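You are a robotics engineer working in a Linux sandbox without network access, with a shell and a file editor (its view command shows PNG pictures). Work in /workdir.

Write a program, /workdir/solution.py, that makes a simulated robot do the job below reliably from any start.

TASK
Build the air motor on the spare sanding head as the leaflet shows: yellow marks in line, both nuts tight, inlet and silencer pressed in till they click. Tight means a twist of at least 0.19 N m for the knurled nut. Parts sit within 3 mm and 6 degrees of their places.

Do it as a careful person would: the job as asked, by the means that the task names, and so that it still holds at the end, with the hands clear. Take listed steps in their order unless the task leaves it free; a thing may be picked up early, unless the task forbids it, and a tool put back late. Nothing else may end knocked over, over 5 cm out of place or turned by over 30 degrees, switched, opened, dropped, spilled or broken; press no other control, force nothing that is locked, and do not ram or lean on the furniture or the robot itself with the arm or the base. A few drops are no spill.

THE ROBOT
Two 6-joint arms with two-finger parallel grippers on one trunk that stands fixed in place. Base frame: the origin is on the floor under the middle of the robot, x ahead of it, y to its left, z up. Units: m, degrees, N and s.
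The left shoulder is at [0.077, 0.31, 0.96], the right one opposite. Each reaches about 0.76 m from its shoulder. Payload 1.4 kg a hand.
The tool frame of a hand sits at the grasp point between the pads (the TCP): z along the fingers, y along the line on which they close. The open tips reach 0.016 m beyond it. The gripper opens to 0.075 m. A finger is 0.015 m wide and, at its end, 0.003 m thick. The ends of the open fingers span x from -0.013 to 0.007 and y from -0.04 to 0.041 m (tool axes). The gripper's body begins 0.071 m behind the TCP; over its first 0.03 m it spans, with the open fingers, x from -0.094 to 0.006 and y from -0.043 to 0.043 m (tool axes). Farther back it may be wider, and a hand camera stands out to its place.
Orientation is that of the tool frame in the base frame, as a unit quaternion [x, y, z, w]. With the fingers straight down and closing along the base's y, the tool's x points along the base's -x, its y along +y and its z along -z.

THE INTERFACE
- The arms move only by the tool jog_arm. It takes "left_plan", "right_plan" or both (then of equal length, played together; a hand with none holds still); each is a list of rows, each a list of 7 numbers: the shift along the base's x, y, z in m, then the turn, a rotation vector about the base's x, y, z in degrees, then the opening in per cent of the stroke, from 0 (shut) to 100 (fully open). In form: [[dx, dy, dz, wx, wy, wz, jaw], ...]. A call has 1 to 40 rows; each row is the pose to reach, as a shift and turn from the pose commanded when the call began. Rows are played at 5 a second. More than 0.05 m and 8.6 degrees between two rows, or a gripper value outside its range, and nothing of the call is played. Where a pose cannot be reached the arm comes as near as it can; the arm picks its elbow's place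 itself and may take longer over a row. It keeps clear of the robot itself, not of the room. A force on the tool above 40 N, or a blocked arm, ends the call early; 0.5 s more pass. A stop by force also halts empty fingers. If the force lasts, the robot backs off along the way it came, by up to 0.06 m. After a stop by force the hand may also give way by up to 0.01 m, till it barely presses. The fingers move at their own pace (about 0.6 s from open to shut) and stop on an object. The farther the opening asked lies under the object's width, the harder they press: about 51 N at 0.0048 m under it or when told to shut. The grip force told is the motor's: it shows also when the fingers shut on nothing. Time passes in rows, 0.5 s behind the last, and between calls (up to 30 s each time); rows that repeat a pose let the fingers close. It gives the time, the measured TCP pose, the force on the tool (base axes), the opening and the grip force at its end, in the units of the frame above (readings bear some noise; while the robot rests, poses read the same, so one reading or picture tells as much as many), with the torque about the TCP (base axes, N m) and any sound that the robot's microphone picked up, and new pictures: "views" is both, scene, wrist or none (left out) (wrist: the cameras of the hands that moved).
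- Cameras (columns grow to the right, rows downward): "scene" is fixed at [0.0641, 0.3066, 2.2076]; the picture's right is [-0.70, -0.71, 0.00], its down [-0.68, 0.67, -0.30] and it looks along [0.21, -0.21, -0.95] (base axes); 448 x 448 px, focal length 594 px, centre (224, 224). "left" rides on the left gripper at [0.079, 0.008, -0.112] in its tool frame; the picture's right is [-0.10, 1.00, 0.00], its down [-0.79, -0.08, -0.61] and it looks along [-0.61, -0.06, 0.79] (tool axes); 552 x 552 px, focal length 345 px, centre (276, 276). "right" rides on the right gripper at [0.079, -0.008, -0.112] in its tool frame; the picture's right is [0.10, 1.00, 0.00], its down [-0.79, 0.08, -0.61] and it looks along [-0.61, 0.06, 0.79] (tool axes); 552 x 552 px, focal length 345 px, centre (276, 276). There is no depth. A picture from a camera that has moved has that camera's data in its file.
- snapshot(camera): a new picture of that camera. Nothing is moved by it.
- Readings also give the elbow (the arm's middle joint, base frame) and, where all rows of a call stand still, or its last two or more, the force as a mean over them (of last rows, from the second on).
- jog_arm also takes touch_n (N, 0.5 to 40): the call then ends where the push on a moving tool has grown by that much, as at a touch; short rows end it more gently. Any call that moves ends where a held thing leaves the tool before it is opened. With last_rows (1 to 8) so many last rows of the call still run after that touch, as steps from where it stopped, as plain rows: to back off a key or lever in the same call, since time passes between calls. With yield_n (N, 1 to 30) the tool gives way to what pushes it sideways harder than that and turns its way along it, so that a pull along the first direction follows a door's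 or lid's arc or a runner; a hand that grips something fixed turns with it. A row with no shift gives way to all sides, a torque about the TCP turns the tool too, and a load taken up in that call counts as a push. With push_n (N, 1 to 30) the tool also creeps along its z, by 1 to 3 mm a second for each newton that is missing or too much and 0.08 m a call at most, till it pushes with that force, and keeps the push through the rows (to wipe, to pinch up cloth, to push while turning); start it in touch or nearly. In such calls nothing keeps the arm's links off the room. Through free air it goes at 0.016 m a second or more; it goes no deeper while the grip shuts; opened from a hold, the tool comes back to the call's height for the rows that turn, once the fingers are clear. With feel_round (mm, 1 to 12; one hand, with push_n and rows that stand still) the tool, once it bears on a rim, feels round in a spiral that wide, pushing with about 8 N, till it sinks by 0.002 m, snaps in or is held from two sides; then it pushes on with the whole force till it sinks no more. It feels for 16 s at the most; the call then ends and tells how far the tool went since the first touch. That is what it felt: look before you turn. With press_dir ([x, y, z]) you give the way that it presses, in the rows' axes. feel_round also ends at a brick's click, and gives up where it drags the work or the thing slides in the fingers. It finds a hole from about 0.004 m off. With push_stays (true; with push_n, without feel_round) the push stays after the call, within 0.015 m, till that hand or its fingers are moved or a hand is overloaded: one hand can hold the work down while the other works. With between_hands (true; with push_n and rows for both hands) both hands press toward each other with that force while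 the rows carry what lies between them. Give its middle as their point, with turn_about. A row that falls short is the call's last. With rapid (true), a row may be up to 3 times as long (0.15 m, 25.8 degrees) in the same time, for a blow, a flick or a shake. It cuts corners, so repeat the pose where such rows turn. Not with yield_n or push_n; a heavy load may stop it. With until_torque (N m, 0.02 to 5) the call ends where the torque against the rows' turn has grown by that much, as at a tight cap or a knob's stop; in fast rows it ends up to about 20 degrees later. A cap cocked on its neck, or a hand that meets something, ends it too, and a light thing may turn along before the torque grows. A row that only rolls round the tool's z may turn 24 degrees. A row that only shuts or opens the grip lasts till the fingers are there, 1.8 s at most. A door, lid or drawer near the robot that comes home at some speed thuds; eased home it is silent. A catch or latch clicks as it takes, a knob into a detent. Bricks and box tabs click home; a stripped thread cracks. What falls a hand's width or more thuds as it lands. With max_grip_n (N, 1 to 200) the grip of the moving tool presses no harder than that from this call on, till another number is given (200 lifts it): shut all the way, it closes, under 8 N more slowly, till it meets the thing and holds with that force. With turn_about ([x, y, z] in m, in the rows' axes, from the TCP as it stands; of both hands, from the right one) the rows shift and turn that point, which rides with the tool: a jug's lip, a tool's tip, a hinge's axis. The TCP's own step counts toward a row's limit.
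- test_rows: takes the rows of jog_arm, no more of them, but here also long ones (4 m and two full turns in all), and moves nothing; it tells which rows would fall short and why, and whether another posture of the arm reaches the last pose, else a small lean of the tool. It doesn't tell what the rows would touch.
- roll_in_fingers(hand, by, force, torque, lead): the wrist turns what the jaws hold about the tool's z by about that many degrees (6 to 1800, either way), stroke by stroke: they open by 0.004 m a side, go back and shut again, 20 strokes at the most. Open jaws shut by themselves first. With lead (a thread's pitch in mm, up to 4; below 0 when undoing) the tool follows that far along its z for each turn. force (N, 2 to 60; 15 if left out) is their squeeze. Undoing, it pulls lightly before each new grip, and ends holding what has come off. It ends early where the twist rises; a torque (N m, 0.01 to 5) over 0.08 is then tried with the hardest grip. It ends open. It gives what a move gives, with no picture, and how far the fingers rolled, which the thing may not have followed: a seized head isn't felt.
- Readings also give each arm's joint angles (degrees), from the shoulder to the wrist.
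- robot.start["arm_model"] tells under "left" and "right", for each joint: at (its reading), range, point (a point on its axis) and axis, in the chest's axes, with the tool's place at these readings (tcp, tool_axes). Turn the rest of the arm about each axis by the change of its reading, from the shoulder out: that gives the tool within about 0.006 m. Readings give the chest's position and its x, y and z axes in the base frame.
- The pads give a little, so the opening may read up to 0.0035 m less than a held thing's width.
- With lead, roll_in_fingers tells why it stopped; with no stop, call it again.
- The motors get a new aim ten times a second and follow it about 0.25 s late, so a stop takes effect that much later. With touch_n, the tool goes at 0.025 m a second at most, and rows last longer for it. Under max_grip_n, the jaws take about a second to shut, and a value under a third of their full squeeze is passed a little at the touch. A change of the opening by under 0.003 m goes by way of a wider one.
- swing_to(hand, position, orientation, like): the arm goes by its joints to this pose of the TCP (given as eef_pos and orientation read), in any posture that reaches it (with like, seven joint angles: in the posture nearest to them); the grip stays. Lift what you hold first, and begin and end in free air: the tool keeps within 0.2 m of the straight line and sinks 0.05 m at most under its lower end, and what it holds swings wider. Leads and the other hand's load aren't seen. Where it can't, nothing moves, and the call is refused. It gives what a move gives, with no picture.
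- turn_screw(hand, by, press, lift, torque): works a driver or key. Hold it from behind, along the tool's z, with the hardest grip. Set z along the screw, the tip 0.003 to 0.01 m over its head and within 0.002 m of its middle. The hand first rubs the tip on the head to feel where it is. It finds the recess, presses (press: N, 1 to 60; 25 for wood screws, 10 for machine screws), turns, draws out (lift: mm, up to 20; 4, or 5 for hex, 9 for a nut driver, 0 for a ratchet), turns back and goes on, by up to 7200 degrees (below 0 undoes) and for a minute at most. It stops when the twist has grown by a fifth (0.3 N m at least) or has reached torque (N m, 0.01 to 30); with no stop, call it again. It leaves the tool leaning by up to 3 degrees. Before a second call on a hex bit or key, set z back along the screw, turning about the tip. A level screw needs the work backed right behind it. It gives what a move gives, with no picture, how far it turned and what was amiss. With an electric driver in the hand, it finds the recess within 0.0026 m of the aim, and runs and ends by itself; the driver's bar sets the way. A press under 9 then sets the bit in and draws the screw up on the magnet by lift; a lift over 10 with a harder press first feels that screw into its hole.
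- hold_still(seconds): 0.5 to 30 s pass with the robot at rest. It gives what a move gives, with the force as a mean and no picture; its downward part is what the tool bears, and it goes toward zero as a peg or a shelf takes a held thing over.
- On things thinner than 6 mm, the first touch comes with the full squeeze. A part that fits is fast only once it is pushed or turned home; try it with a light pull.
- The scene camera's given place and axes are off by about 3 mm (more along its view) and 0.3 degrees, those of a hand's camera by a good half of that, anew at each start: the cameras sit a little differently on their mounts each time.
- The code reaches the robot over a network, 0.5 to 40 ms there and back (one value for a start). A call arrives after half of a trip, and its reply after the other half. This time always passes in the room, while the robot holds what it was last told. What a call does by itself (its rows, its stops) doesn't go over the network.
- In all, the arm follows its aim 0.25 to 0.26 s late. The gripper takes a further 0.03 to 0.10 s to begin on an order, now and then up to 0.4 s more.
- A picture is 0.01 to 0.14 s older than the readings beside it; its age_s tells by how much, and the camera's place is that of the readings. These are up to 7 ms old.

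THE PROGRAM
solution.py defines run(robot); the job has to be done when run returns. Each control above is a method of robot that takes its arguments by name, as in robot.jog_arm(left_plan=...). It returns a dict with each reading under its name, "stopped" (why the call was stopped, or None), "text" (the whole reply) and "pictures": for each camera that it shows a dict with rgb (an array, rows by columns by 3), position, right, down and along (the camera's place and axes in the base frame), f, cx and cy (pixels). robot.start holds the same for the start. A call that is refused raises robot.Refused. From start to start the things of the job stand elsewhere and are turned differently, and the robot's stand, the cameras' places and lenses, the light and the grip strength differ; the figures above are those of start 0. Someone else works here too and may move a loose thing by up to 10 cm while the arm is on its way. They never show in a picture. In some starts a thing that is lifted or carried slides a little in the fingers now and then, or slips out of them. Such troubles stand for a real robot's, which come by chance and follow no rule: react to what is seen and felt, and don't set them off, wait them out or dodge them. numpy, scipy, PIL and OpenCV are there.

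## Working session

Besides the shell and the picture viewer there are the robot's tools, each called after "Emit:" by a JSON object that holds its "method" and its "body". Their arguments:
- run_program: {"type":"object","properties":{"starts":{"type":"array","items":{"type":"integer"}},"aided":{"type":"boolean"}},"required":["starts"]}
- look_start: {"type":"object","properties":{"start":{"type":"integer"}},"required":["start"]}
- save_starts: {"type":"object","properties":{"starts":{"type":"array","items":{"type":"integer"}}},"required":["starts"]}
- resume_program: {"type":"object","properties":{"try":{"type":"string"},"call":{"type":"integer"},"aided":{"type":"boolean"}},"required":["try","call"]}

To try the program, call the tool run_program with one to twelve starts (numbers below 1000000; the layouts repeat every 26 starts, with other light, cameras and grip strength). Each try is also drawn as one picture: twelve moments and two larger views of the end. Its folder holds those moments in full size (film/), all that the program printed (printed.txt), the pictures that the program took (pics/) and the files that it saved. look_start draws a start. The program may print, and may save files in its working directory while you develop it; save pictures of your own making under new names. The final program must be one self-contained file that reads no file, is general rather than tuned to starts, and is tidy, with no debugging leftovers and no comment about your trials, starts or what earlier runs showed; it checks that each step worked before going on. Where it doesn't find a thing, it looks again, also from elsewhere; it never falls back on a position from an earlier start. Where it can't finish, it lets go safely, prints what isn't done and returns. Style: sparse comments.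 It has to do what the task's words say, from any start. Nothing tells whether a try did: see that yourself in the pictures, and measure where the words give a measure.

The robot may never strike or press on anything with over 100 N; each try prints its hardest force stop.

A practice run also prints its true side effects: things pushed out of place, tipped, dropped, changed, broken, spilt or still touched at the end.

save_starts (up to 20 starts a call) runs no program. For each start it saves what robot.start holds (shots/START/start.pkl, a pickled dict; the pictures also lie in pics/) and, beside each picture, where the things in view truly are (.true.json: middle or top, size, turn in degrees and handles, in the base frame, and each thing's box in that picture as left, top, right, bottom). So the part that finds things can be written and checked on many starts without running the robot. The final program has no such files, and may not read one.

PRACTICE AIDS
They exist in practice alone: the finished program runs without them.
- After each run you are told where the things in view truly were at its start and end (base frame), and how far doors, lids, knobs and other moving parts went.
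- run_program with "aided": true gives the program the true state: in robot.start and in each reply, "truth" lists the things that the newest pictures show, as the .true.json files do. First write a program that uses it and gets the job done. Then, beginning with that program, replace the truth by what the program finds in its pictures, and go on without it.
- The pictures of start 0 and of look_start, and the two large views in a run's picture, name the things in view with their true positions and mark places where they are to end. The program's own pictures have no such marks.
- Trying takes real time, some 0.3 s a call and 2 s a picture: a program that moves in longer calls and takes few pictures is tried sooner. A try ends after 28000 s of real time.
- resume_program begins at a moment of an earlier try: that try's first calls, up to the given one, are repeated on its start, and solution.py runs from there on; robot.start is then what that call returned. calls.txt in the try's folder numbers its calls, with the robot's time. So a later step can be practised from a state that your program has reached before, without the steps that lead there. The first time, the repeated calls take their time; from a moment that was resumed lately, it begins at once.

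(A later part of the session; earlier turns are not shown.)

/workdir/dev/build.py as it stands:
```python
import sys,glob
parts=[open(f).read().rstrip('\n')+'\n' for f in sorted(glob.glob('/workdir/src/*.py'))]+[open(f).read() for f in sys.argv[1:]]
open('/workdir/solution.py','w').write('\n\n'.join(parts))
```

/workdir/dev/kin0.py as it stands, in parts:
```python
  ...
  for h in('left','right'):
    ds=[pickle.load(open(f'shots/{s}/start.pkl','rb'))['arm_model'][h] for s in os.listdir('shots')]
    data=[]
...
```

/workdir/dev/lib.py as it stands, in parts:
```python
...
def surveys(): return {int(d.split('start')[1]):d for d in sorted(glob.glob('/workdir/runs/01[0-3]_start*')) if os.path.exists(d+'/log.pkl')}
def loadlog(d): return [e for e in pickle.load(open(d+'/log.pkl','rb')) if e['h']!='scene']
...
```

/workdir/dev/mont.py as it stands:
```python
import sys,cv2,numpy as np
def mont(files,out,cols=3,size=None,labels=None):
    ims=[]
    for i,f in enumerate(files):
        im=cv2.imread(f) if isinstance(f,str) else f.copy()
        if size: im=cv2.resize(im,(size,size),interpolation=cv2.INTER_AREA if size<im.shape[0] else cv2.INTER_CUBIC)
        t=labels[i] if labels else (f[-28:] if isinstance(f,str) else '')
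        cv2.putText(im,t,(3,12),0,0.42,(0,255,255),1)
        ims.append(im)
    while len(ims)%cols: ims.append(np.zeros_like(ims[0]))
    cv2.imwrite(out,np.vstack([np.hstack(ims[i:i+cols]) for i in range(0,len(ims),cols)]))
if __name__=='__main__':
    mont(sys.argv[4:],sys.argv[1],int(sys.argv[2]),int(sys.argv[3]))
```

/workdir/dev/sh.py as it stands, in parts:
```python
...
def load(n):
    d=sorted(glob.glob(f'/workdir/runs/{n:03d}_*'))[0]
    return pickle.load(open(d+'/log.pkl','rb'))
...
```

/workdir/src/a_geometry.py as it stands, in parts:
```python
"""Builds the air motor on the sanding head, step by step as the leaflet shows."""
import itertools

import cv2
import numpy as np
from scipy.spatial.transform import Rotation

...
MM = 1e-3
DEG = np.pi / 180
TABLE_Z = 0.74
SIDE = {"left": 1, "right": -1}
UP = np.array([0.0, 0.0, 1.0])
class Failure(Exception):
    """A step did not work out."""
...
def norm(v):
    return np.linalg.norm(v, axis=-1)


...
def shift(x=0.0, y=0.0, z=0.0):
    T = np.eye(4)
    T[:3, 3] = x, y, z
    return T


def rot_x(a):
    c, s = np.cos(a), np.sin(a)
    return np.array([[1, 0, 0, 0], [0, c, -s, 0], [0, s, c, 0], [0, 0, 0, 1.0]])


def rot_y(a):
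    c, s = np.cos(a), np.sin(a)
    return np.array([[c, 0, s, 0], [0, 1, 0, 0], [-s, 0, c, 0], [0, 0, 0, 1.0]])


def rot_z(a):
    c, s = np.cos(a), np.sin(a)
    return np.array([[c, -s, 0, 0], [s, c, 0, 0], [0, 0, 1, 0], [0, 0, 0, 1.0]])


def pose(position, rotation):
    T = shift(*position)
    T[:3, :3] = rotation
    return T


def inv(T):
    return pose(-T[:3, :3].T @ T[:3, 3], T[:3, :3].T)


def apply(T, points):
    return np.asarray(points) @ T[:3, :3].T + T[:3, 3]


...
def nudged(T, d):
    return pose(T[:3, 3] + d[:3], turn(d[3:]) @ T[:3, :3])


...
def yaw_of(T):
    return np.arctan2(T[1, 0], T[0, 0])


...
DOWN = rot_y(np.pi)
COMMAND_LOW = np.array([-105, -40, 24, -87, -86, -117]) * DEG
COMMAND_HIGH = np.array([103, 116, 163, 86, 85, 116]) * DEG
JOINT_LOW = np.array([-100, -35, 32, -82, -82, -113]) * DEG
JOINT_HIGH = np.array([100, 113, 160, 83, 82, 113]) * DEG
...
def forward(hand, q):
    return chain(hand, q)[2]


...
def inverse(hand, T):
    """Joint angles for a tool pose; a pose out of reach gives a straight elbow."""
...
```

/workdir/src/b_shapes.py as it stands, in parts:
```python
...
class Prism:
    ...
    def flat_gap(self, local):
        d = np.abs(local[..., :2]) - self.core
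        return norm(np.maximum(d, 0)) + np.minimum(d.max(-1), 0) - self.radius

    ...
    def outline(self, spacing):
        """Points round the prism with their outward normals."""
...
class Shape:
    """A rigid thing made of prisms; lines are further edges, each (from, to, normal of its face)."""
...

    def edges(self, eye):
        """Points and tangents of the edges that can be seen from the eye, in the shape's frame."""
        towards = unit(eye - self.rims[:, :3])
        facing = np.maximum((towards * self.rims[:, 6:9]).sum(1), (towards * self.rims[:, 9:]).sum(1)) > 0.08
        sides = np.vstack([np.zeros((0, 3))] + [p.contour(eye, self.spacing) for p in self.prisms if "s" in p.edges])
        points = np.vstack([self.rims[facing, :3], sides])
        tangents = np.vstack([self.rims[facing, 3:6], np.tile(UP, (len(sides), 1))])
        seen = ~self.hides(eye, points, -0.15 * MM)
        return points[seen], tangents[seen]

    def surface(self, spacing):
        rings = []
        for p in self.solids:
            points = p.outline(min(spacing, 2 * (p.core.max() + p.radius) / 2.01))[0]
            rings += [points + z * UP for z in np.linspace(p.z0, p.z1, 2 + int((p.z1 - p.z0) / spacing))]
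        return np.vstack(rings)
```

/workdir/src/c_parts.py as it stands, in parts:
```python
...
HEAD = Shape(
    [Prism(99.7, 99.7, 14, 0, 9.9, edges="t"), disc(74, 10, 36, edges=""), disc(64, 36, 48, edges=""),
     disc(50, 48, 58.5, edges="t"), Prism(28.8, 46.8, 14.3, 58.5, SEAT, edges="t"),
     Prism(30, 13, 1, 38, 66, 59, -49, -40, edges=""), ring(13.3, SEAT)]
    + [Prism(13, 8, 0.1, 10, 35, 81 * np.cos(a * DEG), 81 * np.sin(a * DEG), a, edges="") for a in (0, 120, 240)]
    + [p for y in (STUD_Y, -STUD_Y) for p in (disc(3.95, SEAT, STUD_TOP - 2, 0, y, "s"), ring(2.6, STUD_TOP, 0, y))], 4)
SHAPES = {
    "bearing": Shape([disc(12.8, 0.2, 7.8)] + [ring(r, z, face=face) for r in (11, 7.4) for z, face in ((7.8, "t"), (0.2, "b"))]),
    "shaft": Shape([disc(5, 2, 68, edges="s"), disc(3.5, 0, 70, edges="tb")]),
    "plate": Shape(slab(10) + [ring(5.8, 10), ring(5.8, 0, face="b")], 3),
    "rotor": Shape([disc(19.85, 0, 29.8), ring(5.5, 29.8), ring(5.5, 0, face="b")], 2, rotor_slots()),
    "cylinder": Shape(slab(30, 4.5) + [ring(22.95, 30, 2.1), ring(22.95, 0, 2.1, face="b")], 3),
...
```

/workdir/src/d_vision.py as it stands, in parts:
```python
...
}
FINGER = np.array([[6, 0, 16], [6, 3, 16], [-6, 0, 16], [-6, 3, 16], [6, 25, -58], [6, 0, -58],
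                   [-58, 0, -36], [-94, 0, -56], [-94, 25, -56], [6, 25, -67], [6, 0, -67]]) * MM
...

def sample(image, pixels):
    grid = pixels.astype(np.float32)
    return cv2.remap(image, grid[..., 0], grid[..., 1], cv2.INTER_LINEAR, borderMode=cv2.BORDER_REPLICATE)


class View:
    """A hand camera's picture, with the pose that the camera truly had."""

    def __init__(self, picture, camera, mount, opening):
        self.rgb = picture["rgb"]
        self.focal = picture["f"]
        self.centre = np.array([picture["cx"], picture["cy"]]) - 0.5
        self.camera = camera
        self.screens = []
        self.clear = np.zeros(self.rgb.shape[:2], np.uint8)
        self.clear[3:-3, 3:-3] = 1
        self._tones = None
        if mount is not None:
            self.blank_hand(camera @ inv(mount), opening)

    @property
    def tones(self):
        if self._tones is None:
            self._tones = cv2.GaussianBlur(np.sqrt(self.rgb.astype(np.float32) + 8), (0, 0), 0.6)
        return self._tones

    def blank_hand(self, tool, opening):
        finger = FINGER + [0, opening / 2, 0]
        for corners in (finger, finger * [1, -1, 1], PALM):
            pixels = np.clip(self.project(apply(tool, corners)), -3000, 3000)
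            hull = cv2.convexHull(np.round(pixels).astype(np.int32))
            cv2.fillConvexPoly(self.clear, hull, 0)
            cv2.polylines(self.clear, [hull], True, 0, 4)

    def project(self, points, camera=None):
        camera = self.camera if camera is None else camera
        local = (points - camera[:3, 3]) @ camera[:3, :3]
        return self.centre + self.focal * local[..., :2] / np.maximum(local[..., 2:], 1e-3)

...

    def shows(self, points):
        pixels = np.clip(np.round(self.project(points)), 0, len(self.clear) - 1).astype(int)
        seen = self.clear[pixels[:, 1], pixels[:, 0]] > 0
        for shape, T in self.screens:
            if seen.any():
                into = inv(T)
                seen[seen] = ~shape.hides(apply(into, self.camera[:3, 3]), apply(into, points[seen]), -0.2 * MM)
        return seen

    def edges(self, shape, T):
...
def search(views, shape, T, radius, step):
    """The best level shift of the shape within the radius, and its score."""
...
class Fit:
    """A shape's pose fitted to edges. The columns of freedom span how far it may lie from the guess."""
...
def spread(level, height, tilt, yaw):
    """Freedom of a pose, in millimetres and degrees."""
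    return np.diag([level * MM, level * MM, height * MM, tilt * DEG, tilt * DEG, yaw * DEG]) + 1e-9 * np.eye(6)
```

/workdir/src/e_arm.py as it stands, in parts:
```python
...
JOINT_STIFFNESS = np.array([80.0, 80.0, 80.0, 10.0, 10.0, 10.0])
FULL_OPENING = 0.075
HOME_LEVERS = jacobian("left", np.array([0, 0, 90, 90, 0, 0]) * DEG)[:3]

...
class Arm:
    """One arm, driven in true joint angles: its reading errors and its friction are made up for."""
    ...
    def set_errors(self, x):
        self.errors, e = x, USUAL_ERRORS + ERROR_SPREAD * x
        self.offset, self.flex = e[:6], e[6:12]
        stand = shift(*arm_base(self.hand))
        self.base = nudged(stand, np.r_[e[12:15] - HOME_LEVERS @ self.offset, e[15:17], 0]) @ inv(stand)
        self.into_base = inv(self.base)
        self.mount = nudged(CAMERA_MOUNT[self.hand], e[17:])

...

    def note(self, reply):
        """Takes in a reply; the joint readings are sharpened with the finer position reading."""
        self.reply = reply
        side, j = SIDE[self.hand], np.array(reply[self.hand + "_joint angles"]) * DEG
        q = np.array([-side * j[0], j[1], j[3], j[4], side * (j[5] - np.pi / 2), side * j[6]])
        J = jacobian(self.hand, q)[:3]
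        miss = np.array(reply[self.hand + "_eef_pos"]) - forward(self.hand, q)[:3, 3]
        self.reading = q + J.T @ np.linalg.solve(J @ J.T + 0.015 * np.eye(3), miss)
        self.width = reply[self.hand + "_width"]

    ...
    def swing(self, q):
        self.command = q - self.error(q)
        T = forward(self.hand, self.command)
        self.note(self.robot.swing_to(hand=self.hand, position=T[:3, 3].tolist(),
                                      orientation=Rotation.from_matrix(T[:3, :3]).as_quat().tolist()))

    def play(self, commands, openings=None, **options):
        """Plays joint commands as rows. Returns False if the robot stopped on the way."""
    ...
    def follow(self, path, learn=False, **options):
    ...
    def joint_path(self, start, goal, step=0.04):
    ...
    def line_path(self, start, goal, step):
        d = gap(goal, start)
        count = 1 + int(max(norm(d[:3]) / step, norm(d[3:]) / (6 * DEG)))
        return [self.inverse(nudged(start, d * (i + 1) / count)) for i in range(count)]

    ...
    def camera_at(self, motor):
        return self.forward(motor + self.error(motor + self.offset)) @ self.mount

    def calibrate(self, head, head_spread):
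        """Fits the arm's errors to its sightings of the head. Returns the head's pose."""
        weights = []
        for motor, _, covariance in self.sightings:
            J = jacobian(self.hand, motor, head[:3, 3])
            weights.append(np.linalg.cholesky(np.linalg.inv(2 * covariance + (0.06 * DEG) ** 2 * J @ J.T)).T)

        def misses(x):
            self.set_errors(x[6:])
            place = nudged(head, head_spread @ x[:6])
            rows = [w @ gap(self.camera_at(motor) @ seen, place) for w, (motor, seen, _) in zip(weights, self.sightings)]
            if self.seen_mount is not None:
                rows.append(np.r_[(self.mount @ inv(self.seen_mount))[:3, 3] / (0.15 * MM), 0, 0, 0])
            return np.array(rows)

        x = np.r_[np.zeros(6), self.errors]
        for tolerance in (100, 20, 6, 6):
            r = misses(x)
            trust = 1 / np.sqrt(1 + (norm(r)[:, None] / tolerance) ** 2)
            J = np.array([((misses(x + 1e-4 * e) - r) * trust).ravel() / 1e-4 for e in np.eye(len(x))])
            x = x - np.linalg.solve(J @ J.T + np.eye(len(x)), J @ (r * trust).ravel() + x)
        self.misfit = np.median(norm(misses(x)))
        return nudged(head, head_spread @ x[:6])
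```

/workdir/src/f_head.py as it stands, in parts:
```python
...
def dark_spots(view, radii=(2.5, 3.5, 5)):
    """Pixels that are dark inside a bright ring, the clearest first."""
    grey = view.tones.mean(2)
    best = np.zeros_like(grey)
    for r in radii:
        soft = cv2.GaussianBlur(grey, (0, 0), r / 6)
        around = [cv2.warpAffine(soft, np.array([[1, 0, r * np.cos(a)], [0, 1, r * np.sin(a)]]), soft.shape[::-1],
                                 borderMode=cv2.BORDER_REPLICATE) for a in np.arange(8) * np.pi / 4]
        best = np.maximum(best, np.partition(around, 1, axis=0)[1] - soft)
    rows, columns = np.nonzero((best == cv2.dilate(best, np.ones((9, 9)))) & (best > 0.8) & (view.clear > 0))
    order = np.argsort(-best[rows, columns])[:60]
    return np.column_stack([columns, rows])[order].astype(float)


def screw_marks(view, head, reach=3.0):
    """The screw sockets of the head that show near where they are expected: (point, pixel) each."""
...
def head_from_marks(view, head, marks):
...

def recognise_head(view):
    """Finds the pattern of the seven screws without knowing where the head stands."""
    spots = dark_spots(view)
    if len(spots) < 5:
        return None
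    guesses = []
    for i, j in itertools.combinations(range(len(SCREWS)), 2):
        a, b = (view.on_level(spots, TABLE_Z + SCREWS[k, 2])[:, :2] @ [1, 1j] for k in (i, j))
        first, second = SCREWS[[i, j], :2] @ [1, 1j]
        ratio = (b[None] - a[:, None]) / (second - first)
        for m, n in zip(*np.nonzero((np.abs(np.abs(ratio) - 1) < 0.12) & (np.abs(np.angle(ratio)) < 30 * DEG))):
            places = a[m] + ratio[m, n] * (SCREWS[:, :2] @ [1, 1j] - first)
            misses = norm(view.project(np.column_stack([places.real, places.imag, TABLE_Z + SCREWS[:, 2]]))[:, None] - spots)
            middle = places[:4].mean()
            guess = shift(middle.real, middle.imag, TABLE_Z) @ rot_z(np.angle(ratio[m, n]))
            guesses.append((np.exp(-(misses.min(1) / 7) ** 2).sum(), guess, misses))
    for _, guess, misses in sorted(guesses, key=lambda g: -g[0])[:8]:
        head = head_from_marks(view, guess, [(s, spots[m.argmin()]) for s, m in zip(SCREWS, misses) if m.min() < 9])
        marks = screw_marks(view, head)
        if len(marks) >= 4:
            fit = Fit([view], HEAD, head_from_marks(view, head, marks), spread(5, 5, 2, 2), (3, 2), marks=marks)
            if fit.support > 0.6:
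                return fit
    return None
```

View /workdir/view/a.png

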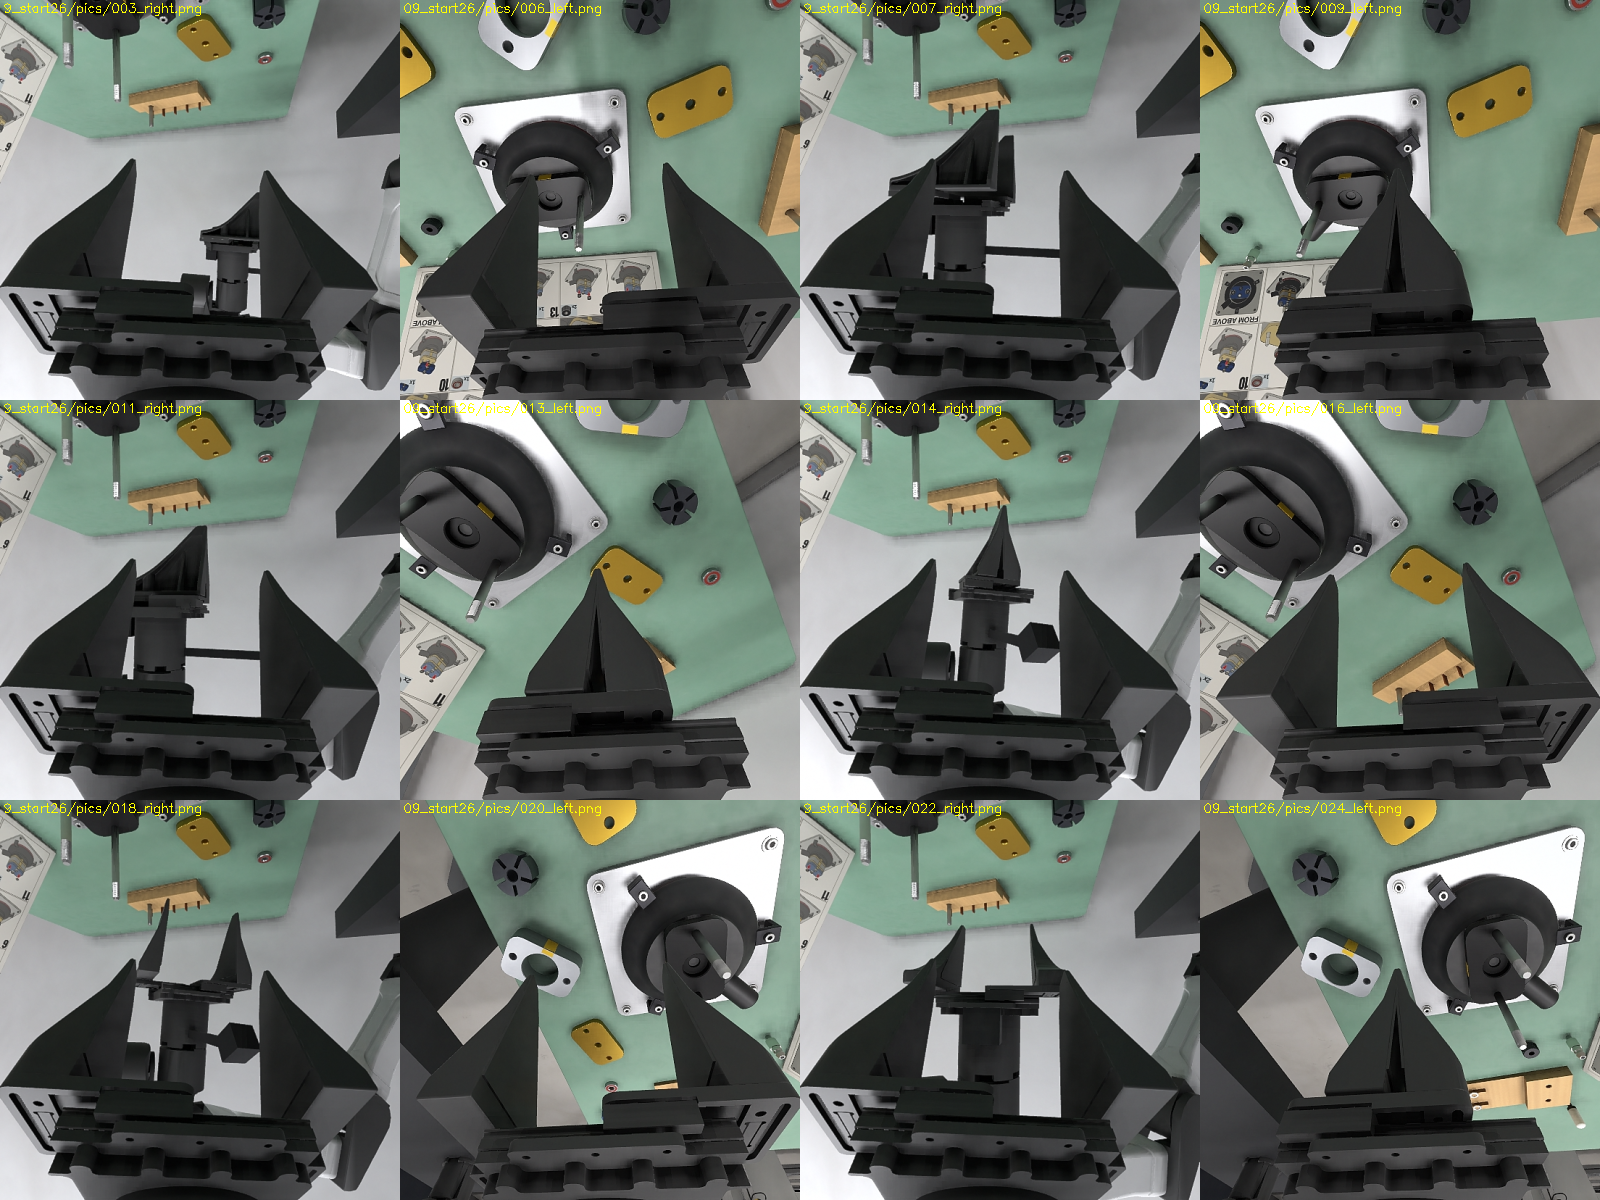

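```bash
cd /workdir && python3 - <<'E'
import pickle
s=pickle.load(open('/workdir/shots/0/start.pkl','rb'))
print(str(s['arm_model']['left'])[:900])
s=open('src/a_geometry.py').read()
s=s.replace("import itertools\n","import functools\nimport itertools\n").replace("from scipy.spatial.transform","from scipy.spatial import ConvexHull, cKDTree\nfrom scipy.spatial.transform")
open('src/a_geometry.py','w').write(s)

s=open('src/b_shapes.py').read()
s+='''

class Hulls:
    """A body made of convex pieces, each given by its corners."""

    def __init__(self, pieces):
        self.pieces = pieces
        planes = [np.unique(ConvexHull(corners).equations.round(6), axis=0) for corners in pieces]
        self.planes, self.first = np.vstack(planes), np.cumsum([0] + [len(p) for p in planes[:-1]])

    def heights(self, points):
        return points @ self.planes[:, :3].T + self.planes[:, 3]

    def distance(self, points):
        return np.maximum.reduceat(self.heights(points), self.first, axis=1).min(1)

    def hides(self, eye, points, grow):
        here, there = self.heights(points) - grow - MM, self.heights(eye) - grow - MM
        crossing = here / np.where(here == there, 1e-12, here - there)
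        enters = np.maximum.reduceat(np.where(here > 0, np.where(there < 0, crossing, 2), 0), self.first, axis=1)
        leaves = np.minimum.reduceat(np.where(there > 0, np.where(here < 0, crossing, -1), 1), self.first, axis=1)
        return (enters < leaves).any(1)
'''
open('src/b_shapes.py','w').write(s)

s=open('src/c_parts.py').read()
s+='''

# ---------------------------------------------------------------- the hand

FULL_OPENING = 0.075
FINGERTIP = np.array([0, 0, 16 * MM])
# Sections of a finger: z, front x, back x, thickness at the front and at the back.
FINGER = [(15.5, 6, -6.5, 2.6, 2.6), (-12, 6, -27, 7.5, 5), (-36, 6, -60, 18, 8), (-58, 6, -94, 26, 26)]
FINGER_OUTLINE = Shape([], 1.0, [(np.multiply(a, [1, side, 1]), np.multiply(b, [1, side, 1]), (1, 0, 0)) for side in (1, -1) for a, b in (
    ((5.5, 44.34, -9.1), (5.5, 40.33, 13.4)), ((5.5, 37.5, 14.9), (5.5, 39.5, 14.9)),
    ((1.5, 37.5, 14.9), (-6.5, 37.5, 14.9)), ((-9.95, 37.5, 10.9), (-28.7, 37.5, -15.1)))])


def box(xs, ys, zs):
    return np.array(list(itertools.product(xs, ys, zs))) * MM


@functools.lru_cache(None)
def hand_at(half_millimetres):
    half, pieces = half_millimetres / 4, []
    for side, sections in itertools.product((1, -1), zip(FINGER, FINGER[1:])):
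        pieces.append(MM * np.array([[x, side * (half + y), z] for z, front, back, thick, thin in sections
                                     for x, y in ((front, 0), (front, thick), (back, 0), (back, thin))]))
    wide = max(45, half + 26)
    return Hulls(pieces + [box((-94, 7), (-wide, wide), (-57, -67)), box((-94, 7), (-46, 46), (-67, -88))])


def hand_shape(opening):
    return hand_at(round(2 * opening / MM))
'''
open('src/c_parts.py','w').write(s)

s=open('src/d_vision.py').read()
a=s.index('FINGER = np'); b=s.index('def sample')
s=s[:a]+'\n\n'+s[b:]
a=s.index('    def __init__(self, picture'); b=s.index('    def project')
s=s[:a]+'''    def __init__(self, picture, camera, mount, opening):
        self.rgb, self.focal = picture["rgb"], picture["f"]
        self.centre = np.array([picture["cx"], picture["cy"]]) - 0.5
        self.camera, self.mount, self.hand = camera, mount, hand_shape(opening)
        self.screens = []

    @property
    def tool(self):
        return self.camera @ inv(self.mount)

    @functools.cached_property
    def tones(self):
        return cv2.GaussianBlur(np.sqrt(self.rgb.astype(np.float32) + 8), (0, 0), 0.6)

    @functools.cached_property
    def clear(self):
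        """The pixels that the camera's own hand leaves free."""
        mask = np.zeros(self.rgb.shape[:2], np.uint8)
        mask[3:-3, 3:-3] = 1
        for corners in self.hand.pieces:
            hull = cv2.convexHull(np.round(np.clip(self.project(apply(self.tool, corners)), -3000, 3000)).astype(np.int32))
            cv2.fillConvexPoly(mask, hull, 0)
            cv2.polylines(mask, [hull], True, 0, 8)
        return mask > 0

'''+s[b:]
a=s.index('    def shows'); b=s.index('    def edges')
s=s[:a]+'''    def shows(self, points):
        seen = (np.abs(self.project(points) - self.centre) < self.centre - 3).all(1)
        for shape, T in ([(self.hand, self.tool)] if self.hand else []) + self.screens:
            if seen.any():
                into = inv(T)
                seen[seen] = ~shape.hides(apply(into, self.camera[:3, 3]), apply(into, points[seen]), -0.2 * MM)
        return seen

'''+s[b:]
open('src/d_vision.py','w').write(s)

s=open('src/e_arm.py').read()
s=s.replace("FULL_OPENING = 0.075\n","")
s=s.replace('''    def calibrate(self''','''    def find_fingers(self, views):
        """Places the camera on the hand by the outline of the open fingers, dark in all the views."""
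        view = views[0]
        picture = dict(rgb=np.max([v.rgb for v in views], axis=0), f=view.focal, cx=view.centre[0] + 0.5, cy=view.centre[1] + 0.5)
        view = View(picture, self.mount, self.mount, FULL_OPENING)
        view.hand = None
        start = search([view], FINGER_OUTLINE, np.eye(4), 4 * MM, 0.4 * MM)[0]
        fit = Fit([view], FINGER_OUTLINE, np.eye(4), spread(2, 2, 0, 0), start=start)
        if fit.support > 0.8:
            self.seen_mount = inv(fit.pose) @ self.mount

    def calibrate(self''')
open('src/e_arm.py','w').write(s)

s=open('src/f_head.py').read()
s=s.replace("(view.clear > 0)","view.clear")
s=s.replace('''        marks = screw_marks(view, head)
        if len(marks) >= 4:
            fit = Fit([view], HEAD, head_from_marks(view, head, marks), spread(5, 5, 2, 2), (3, 2), marks=marks)
            if fit.support > 0.6:
                return fit
    return None
''','''        fit = follow_head(view, head)
        if fit:
            return fit
    return None
''').replace('''def recognise_head''','''def follow_head(view, head):
    """Fits the head where it shows within a few millimetres of the given pose."""
    marks = screw_marks(view, head, 4)
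    if len(marks) < 3:
        return None
    fit = Fit([view], HEAD, head_from_marks(view, head, marks), spread(5, 5, 2, 2), (4, 3), marks=marks)
    marks = screw_marks(view, fit.pose, 1.5)
    fit = Fit([view], HEAD, fit.pose, spread(5, 5, 2, 2), (2, 1.5), marks=marks)
    return fit if len(marks) >= 3 and fit.support > 0.7 else None


def recognise_head''')
open('src/f_head.py','w').write(s)
E
cat > src/h_survey.py <<'E'
# ---------------------------------------------------------------- looking round

# Tool poses of the left hand high over the table: x, y, z, yaw and pitch. The right hand mirrors them.
LOOKOUTS = [(0.25, 0.33, 0.97, 0, -8), (0.34, 0.33, 1.0, 0, 8), (0.44, 0.33, 1.01, 0, 20), (0.55, 0.34, 1.01, 0, 30),
            (0.50, 0.12, 1.03, -20, 30), (0.42, 0.11, 1.02, -20, 14), (0.34, 0.10, 1.0, -15, 5), (0.25, 0.09, 0.97, -10, -6)]
REST = (0.29, 0.31, 1.0, 0, 10)


def tool_turn(yaw, pitch):
    return rot_z(yaw) @ rot_y(-pitch) @ DOWN


def posture(arm, x, y, z, yaw, pitch):
    side = SIDE[arm.hand]
    return arm.within_limits(arm.inverse(shift(x, y * side, z) @ tool_turn(yaw * side * DEG, pitch * DEG)))


def head_lookouts(arm, head, count):
    """Postures, as unlike as possible, from which the camera sees the whole head from a safe height."""
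    found = []
    for yaw, pitch, roll, distance in itertools.product(range(-120, 121, 20), range(-20, 61, 10), (-15, 0, 15), (0.25, 0.33)):
        R = tool_turn(yaw * DEG, pitch * DEG) @ rot_x(roll * DEG)
        T = shift(*(head[:3, 3] + 0.04 * UP - apply(R, arm.mount[:3, 3] + distance * np.array([-0.3, 0, 0.95])))) @ R
        q, body = arm.inverse(T), apply(T, [[0, 0, 0], [0.11, 0, -0.12], [-0.09, 0, -0.1]]) - head[:3, 3]
        if (arm.margin(q) > 2 * DEG and body[:, 2].min() > 0.19 and body[:, 0].max() < 0.1
                and (SIDE[arm.hand] * (body[:, 1] + head[1, 3])).min() > -0.12):
            found.append(q)
    chosen = [arm.q]
    while found and len(chosen) <= count:
        chosen.append(max(found, key=lambda q: min(norm((q - c) * [3, 2, 2, 1.5, 1.5, 0.7]) for c in chosen)))
    return sorted(chosen[1:], key=lambda q: q[5])


def glide(arm, q, floor=0.93):
    """Goes to a posture through the free air above everything on the table."""
    path = arm.joint_path(arm.q, q)
    for step in path[:-1]:
        step[1] -= max(floor - arm.forward(step)[2, 3], 0) / 0.3
    arm.follow(path, learn=True)


def sight_head(arm, view, head):
    view.camera, view.mount = arm.camera_at(view.motor), arm.mount
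    fit = (follow_head(view, head) if arm.sightings else None) or recognise_head(view)
    if fit:
        arm.sightings.append((view.motor, inv(view.camera) @ fit.pose, fit.covariance))
    return fit


def look_round(arm, head):
    """Pictures one half of the table and calibrates the arm on the head. Returns the views and the head's pose."""
    freedom = spread(60, 0, 0, 6) if head is None else spread(0, 0, 0, 0)
    views = []
    for opening in (2 * MM, FULL_OPENING):
        arm.opening = opening
        for lookout in LOOKOUTS:
            glide(arm, posture(arm, *lookout))
            views.append(arm.view())
            fit = sight_head(arm, views[-1], head) if lookout[3] or opening == FULL_OPENING else None
            if fit and head is None:
                head = shift(*fit.pose[:2, 3], TABLE_Z) @ rot_z(yaw_of(fit.pose))
        if head is not None:
            break
    else:
        raise Failure("the sanding head was not found")
    arm.opening, close_views = FULL_OPENING, []
    for q in head_lookouts(arm, head, 8):
        if arm.sightings:
            head = arm.calibrate(head, freedom)
        glide(arm, arm.within_limits(q))
        close_views.append(arm.view())
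        sight_head(arm, close_views[-1], head)
    glide(arm, posture(arm, *REST))
    if len(arm.sightings) < 3:
        raise Failure(f"the {arm.hand} camera did not make out the head")
    head = arm.calibrate(head, freedom)
    arm.find_fingers(close_views)
    return views + close_views, arm.calibrate(head, freedom)
E
python3 - <<'E'
s=open('/workdir/src/e_arm.py').read()
s=s.replace('''    def note(self''','''    def margin(self, q):
        return np.minimum(q - self.low, self.high - q).min()

    def within_limits(self, q):
        return np.clip(q, self.low, self.high)

    def note(self''')
s=s.replace("        self.mount = nudged(","        self.low = np.maximum(JOINT_LOW, COMMAND_LOW + self.offset + 2 * DEG)\n        self.high = np.minimum(JOINT_HIGH, COMMAND_HIGH + self.offset - 2 * DEG)\n        self.mount = nudged(")
open('/workdir/src/e_arm.py','w').write(s)
E
cat > dev/harness.py <<'E'
import pickle,time,sys
np.set_printoptions(suppress=True,linewidth=200)
class Counted:
    def __init__(s,r,n=0): s.r=r; s.n=n; s.start=r.start; s.Refused=r.Refused; s.truth={}; s.log=[]
    def __getstate__(s): return dict(n=s.n)
    def __setstate__(s,d): s.__dict__.update(d)
    def __getattr__(s,k):
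        f=getattr(s.r,k)
        def g(**a):
            s.n+=1; r=f(**a)
            for t in r.get('truth') or []: s.truth[(t['name'],*t['centre'])]=t
            s.last=r; return r
        return g
E
cat > dev/e6.py <<'E'
def run(robot):
    robot=Counted(robot); arms={h:Arm(robot,h) for h in SIDE}
    for h in sorted(SIDE,key=lambda h:-abs(arms[h].tool[1,3])): arms[h].swing(posture(arms[h],*REST))
    a=arms['right']; views,H=look_round(a,None); print(H[:3,3],len(a.sightings),a.misfit,a.seen_mount is not None,(a.offset/DEG).round(1))
    # true joint limits
    for j,v in ((3,95),(5,125),(5,-125)):
        q=posture(a,*REST); q[j]=min(v,116)*DEG if v>0 else -116*DEG
        if j==3: q[3]=80*DEG
        glide(a,q); c=a.command.copy(); lo,hi=COMMAND_LOW.copy(),COMMAND_HIGH.copy(); COMMAND_LOW[j]=-200*DEG; COMMAND_HIGH[j]=200*DEG; o=[]
        for d in range(-10,0,2):
            c=c.copy(); c[j]=(v+np.sign(v)*d)*DEG; a.play([c,c]); o.append((round(c[j]/DEG),round(a.reading[j]/DEG,1),int(any('reach' in k for k in a.reply))))
        print(j,np.array(o).tolist()); COMMAND_LOW[:]=lo; COMMAND_HIGH[:]=hi; a.swing(posture(a,*REST))
    a.opening=.026; out=[]
    for y in (0,20,26,32,38,44,-20,-26,-32,-38,-44):
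        row=[]
        for x in (11,2,-12,-26,-40,-55):
            S=apply(H,[0,-.036 if y>=0 else .036,.151]); R=tool_turn(0,0)
            at=lambda d: shift(*(S-apply(R,[x*MM,y*MM,.016-d])))@R
            if x==11: glide(a,a.inverse(at(-.012)),.92)
            else: a.follow(a.line_path(a.tool,at(-.012),.02))
            top=-.012
            for d in (.02,.035,.05,.065,.078)+((.09,) if abs(y)>30 else ()):
                a.follow(a.line_path(a.tool,at(d),.005)); p=apply(inv(a.tool),S)/MM
                if (16-p[2])<d/MM-5: break
            else: p[2]-=1000
            row.append(f'({p[0]:.0f},{p[1]:.0f}):{16-p[2]:.0f}'); a.follow(a.line_path(a.tool,at(-.012),.025))
        print(*row)
    glide(a,posture(a,*REST))
E
python3 dev/build.py dev/harness.py dev/e6.py
```

```text
{'at': [-30.79, 5.87, 0.0, 89.61, 84.8, 90.84, -30.04], 'range': [[-148.0, 173.0], [-88.0, 118.0], [0.0, 0.0], [2.0, 175.0], [-88.0, 88.0], [2.0, 178.0], [-118.0, 118.0]], 'point': [[0.06, 0.3, -0.0409], [0.0772, 0.3102, 0.0], [0.0772, 0.3102, 0.0], [0.1004, 0.324, 0.2626], [0.3148, 0.4518, 0.299], [0.3484, 0.4719, 0.2248], [0.3141, 0.452, 0.1897]], 'axis': [[0.0, 0.0, -1.0], [-0.5119, 0.859, 0.0], [0.0, 0.0, 0.0], [-0.5119, 0.859, 0.0], [-0.5119, 0.859, 0.0], [0.859, 0.5119, -0.0048], [0.0117, -0.0102, 0.9999]], 'slides': [False, False, False, False, False, False, False], 'tcp': [0.2685, 0.4528, 0.0592], 'tool_axes': [[-0.9998, -0.0132, 0.0115], [-0.0131, 0.9999, 0.0103], [-0.0117, 0.0102, -0.9999]]}
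```

Emit:
{"method": "run_program", "body": {"starts": [12], "aided": true}}

```text
start 12: the program ran to its end; ended at 816 s after 502 calls; force stops 0; side effects: none; picture: runs/013_start12/film.png
truly, at the start (base frame, m): ball bearing middle [0.292, 0.223, 0.744], turned 38.0 degrees; ball bearing middle [0.231, -0.137, 0.744], turned 124.0 degrees; motor shaft middle [0.469, 0.212, 0.781], turned -97.0 degrees; end plate middle [0.387, 0.113, 0.745], turned 159.0 degrees; end plate middle [0.36, -0.581, 0.745], turned -174.0 degrees; rotor middle [0.527, -0.092, 0.755], turned 170.0 degrees; motor cylinder middle [0.223, 0.053, 0.755], turned 127.0 degrees; vane middle [0.371, 0.273, 0.761], turned -97.0 degrees; vane middle [0.403, 0.269, 0.761], turned -97.0 degrees; vane middle [0.435, 0.265, 0.761], turned -97.0 degrees; vane middle [0.467, 0.262, 0.761], turned -97.0 degrees; vane middle [0.499, 0.258, 0.761], turned -97.0 degrees; motor cover middle [0.377, -0.263, 0.754], turned 54.0 degrees; washer middle [0.272, -0.439, 0.757], turned -91.0 degrees; washer middle [0.271, -0.483, 0.757], turned -91.0 degrees; knurled nut middle [0.537, -0.23, 0.749], turned 94.0 degrees
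truly, at the end (base frame, m): ball bearing middle [0.292, 0.223, 0.744], turned 38.0 degrees; ball bearing middle [0.231, -0.137, 0.744], turned 124.0 degrees; motor shaft middle [0.469, 0.212, 0.781], turned -97.0 degrees; end plate middle [0.387, 0.113, 0.745], turned 159.0 degrees; end plate middle [0.36, -0.581, 0.745], turned -174.0 degrees; rotor middle [0.527, -0.092, 0.755], turned 170.0 degrees; motor cylinder middle [0.223, 0.053, 0.755], turned 127.0 degrees; vane middle [0.371, 0.273, 0.761], turned -97.0 degrees; vane middle [0.403, 0.269, 0.761], turned -97.0 degrees; vane middle [0.435, 0.265, 0.761], turned -97.0 degrees; vane middle [0.467, 0.262, 0.761], turned -97.0 degrees; vane middle [0.499, 0.258, 0.761], turned -97.0 degrees; motor cover middle [0.383, -0.335, 0.754], turned 52.0 degrees; washer middle [0.272, -0.439, 0.757], turned -91.0 degrees; washer middle [0.271, -0.483, 0.757], turned -91.0 degrees; knurled nut middle [0.537, -0.23, 0.749], turned 94.0 degrees
[ 0.38765005 -0.10258922  0.74      ] 10 2.056590526366537 True [-0.   0.1 -0.4  3.5  0.7 -5.4]
3 [[85.0, 83.9, 0.0], [87.0, 86.0, 0.0], [89.0, 86.8, 1.0], [91.0, 86.9, 1.0], [93.0, 86.9, 1.0]]
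5 [[115.0, 115.2, 0.0], [117.0, 116.0, 0.0], [119.0, 116.8, 0.0], [121.0, 116.9, 0.0], [123.0, 117.0, 0.0]]
5 [[-115.0, -113.9, 0.0], [-117.0, -115.6, 0.0], [-119.0, -115.6, 0.0], [-121.0, -115.6, 0.0], [-123.0, -115.5, 0.0]]
(12,0):1078 (3,-1):1078 (-11,-1):1079 (-25,-1):1079 (-40,-0):1079 (-55,-1):1080
(11,19):1078 (-1,27):40 (-15,26):39 (-27,19):22 (-45,20):42 (-55,19):52
(11,25):1077 (0,31):53 (-14,31):56 (-28,30):69 (-43,27):41 (-55,25):52
(12,32):1090 (-0,35):60 (-14,37):69 (-26,32):70 (-40,31):68 (-55,30):52
(11,38):1089 (1,40):1088 (-13,41):1091 (-26,37):73 (-40,37):70 (-54,37):68
(11,44):1090 (2,44):1091 (-12,43):1091 (-26,43):1091 (-40,43):1091 (-55,43):1092
(12,-20):1077 (0,-19):-0 (-11,-25):29 (-27,-20):22 (-42,-19):38 (-55,-20):51
(11,-28):1076 (3,-31):44 (-9,-31):44 (-23,-33):66 (-41,-28):40 (-55,-29):51
(10,-32):1090 (2,-37):59 (-10,-39):68 (-26,-34):68 (-39,-36):70 (-52,-39):69
(12,-39):1089 (3,-43):71 (-12,-41):70 (-25,-43):1088 (-38,-43):1088 (-53,-43):1088
(10,-45):1090 (0,-45):1086 (-14,-46):1089 (-29,-45):1092 (-43,-46):1090 (-57,-45):1091
```

```bash
cd /workdir
python3 - <<'E'
s=open('src/c_parts.py').read()
s=s.replace("FINGER = [(15.5, 6, -6.5, 2.6, 2.6), (-12, 6, -27, 7.5, 5), (-36, 6, -60, 18, 8), (-58, 6, -94, 26, 26)]","FINGER = [(15.5, 6, -6.8, 2.7, 2.7), (-12, 6, -28, 7.7, 5), (-52, 6, -75, 22.5, 10)]")
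a=s.index("    wide = max"); b=s.index("def hand_shape")
s=s[:a]+'''    flanges = [box((-94, 6), (side * half, side * (half + 24)), (-52, -71)) for side in (1, -1)]
    return Hulls(pieces + flanges + [box((-94, 6), (-43, 43), (-71, -101))])


'''+s[b:]
open('src/c_parts.py','w').write(s)
s=open('src/d_vision.py').read()
s=s.replace("for corners in self.hand.pieces:","for corners in self.hand.pieces + [box((-94, 8), (-47, 47), (-56, -88))]:").replace("True, 0, 8)","True, 0, 12)")
open('src/d_vision.py','w').write(s)
s=open('src/b_shapes.py').read()
a=s.index("    def surface"); b=s.index("class Hulls")
s=s[:a]+'''    @functools.cached_property
    def cloud(self):
        """Points all over the surface."""
        spacing, parts = min(1.6 * self.spacing, self.spacing + 2 * MM), []
        for p in self.solids:
            points = p.outline(spacing)[0]
            parts += [points + z * UP for z in np.linspace(p.z0, p.z1, 2 + int((p.z1 - p.z0) / spacing))]
            grid = np.array(list(itertools.product(*(np.arange(-h, h, spacing) for h in p.core + p.radius), [p.z1])))
            parts.append(apply(p.frame, grid[p.flat_gap(grid) < -0.3 * spacing]))
        points = np.vstack(parts)
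        return points[self.distance(points + 0.1 * MM * UP) > -0.05 * MM]


'''+s[b:]
open('src/b_shapes.py','w').write(s)
E
cat > dev/t.py <<'E'
from lib import *
H=pickle.load(open('dev/heads.pkl','rb'))
for s,d in list(surveys().items())[:5]:
    print(s,H[s%26][:2,3].round(3),[t for e in loadlog(d) for t in e['truth'] if t['name']=='leaflet'][0])
print(len(HEAD.cloud),{k:len(v.cloud) for k,v in SHAPES.items()})
E
python3 dev/t.py; ls runs/004_start0/pics/*.png | tr '\n' ' '| sed 's#runs/004_start0/pics/##g'; ls view pics | head -30
```

```text
4 [ 0.539 -0.001] {'name': 'leaflet', 'centre': [0.803, 0.095, 0.873], 'size': [0.42, 0.193, 0.265], 'yaw': -90.0, 'tilt': 0, 'foot_top_z': [0.74, 1.005]}
0 [ 0.49  -0.002] {'name': 'leaflet', 'centre': [0.752, -0.075, 0.873], 'size': [0.42, 0.193, 0.265], 'yaw': -93.0, 'tilt': 0, 'foot_top_z': [0.74, 1.005]}
1 [0.44  0.048] {'name': 'leaflet', 'centre': [0.713, 0.032, 0.873], 'size': [0.42, 0.193, 0.265], 'yaw': -100.0, 'tilt': 0, 'foot_top_z': [0.74, 1.005]}
10 [0.44  0.048] {'name': 'leaflet', 'centre': [0.724, 0.144, 0.873], 'size': [0.42, 0.193, 0.265], 'yaw': -85.0, 'tilt': 0, 'foot_top_z': [0.74, 1.005]}
11 [ 0.39  -0.102] {'name': 'leaflet', 'centre': [0.679, -0.17, 0.873], 'size': [0.42, 0.193, 0.265], 'yaw': -102.0, 'tilt': 0, 'foot_top_z': [0.74, 1.005]}
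3501 {'bearing': 141, 'shaft': 385, 'plate': 421, 'rotor': 504, 'cylinder': 637, 'vane': 209, 'cover': 615, 'washer': 72, 'nut': 191, 'inlet': 384, 'silencer': 444, 'block': 907, 'board': 790}
000_left.png 000_right.png 000_scene.png 001_left.png 002_left.png 003_left.png 005_left.png 006_left.png 007_left.png 008_left.png 009_left.png 011_left.png 012_left.png 013_left.png 016_right.png 017_right.png 018_right.png 019_right.png 021_right.png 022_right.png 023_right.png 024_right.png 026_right.png 027_right.png 028_right.png pics:

view:
a.png
```

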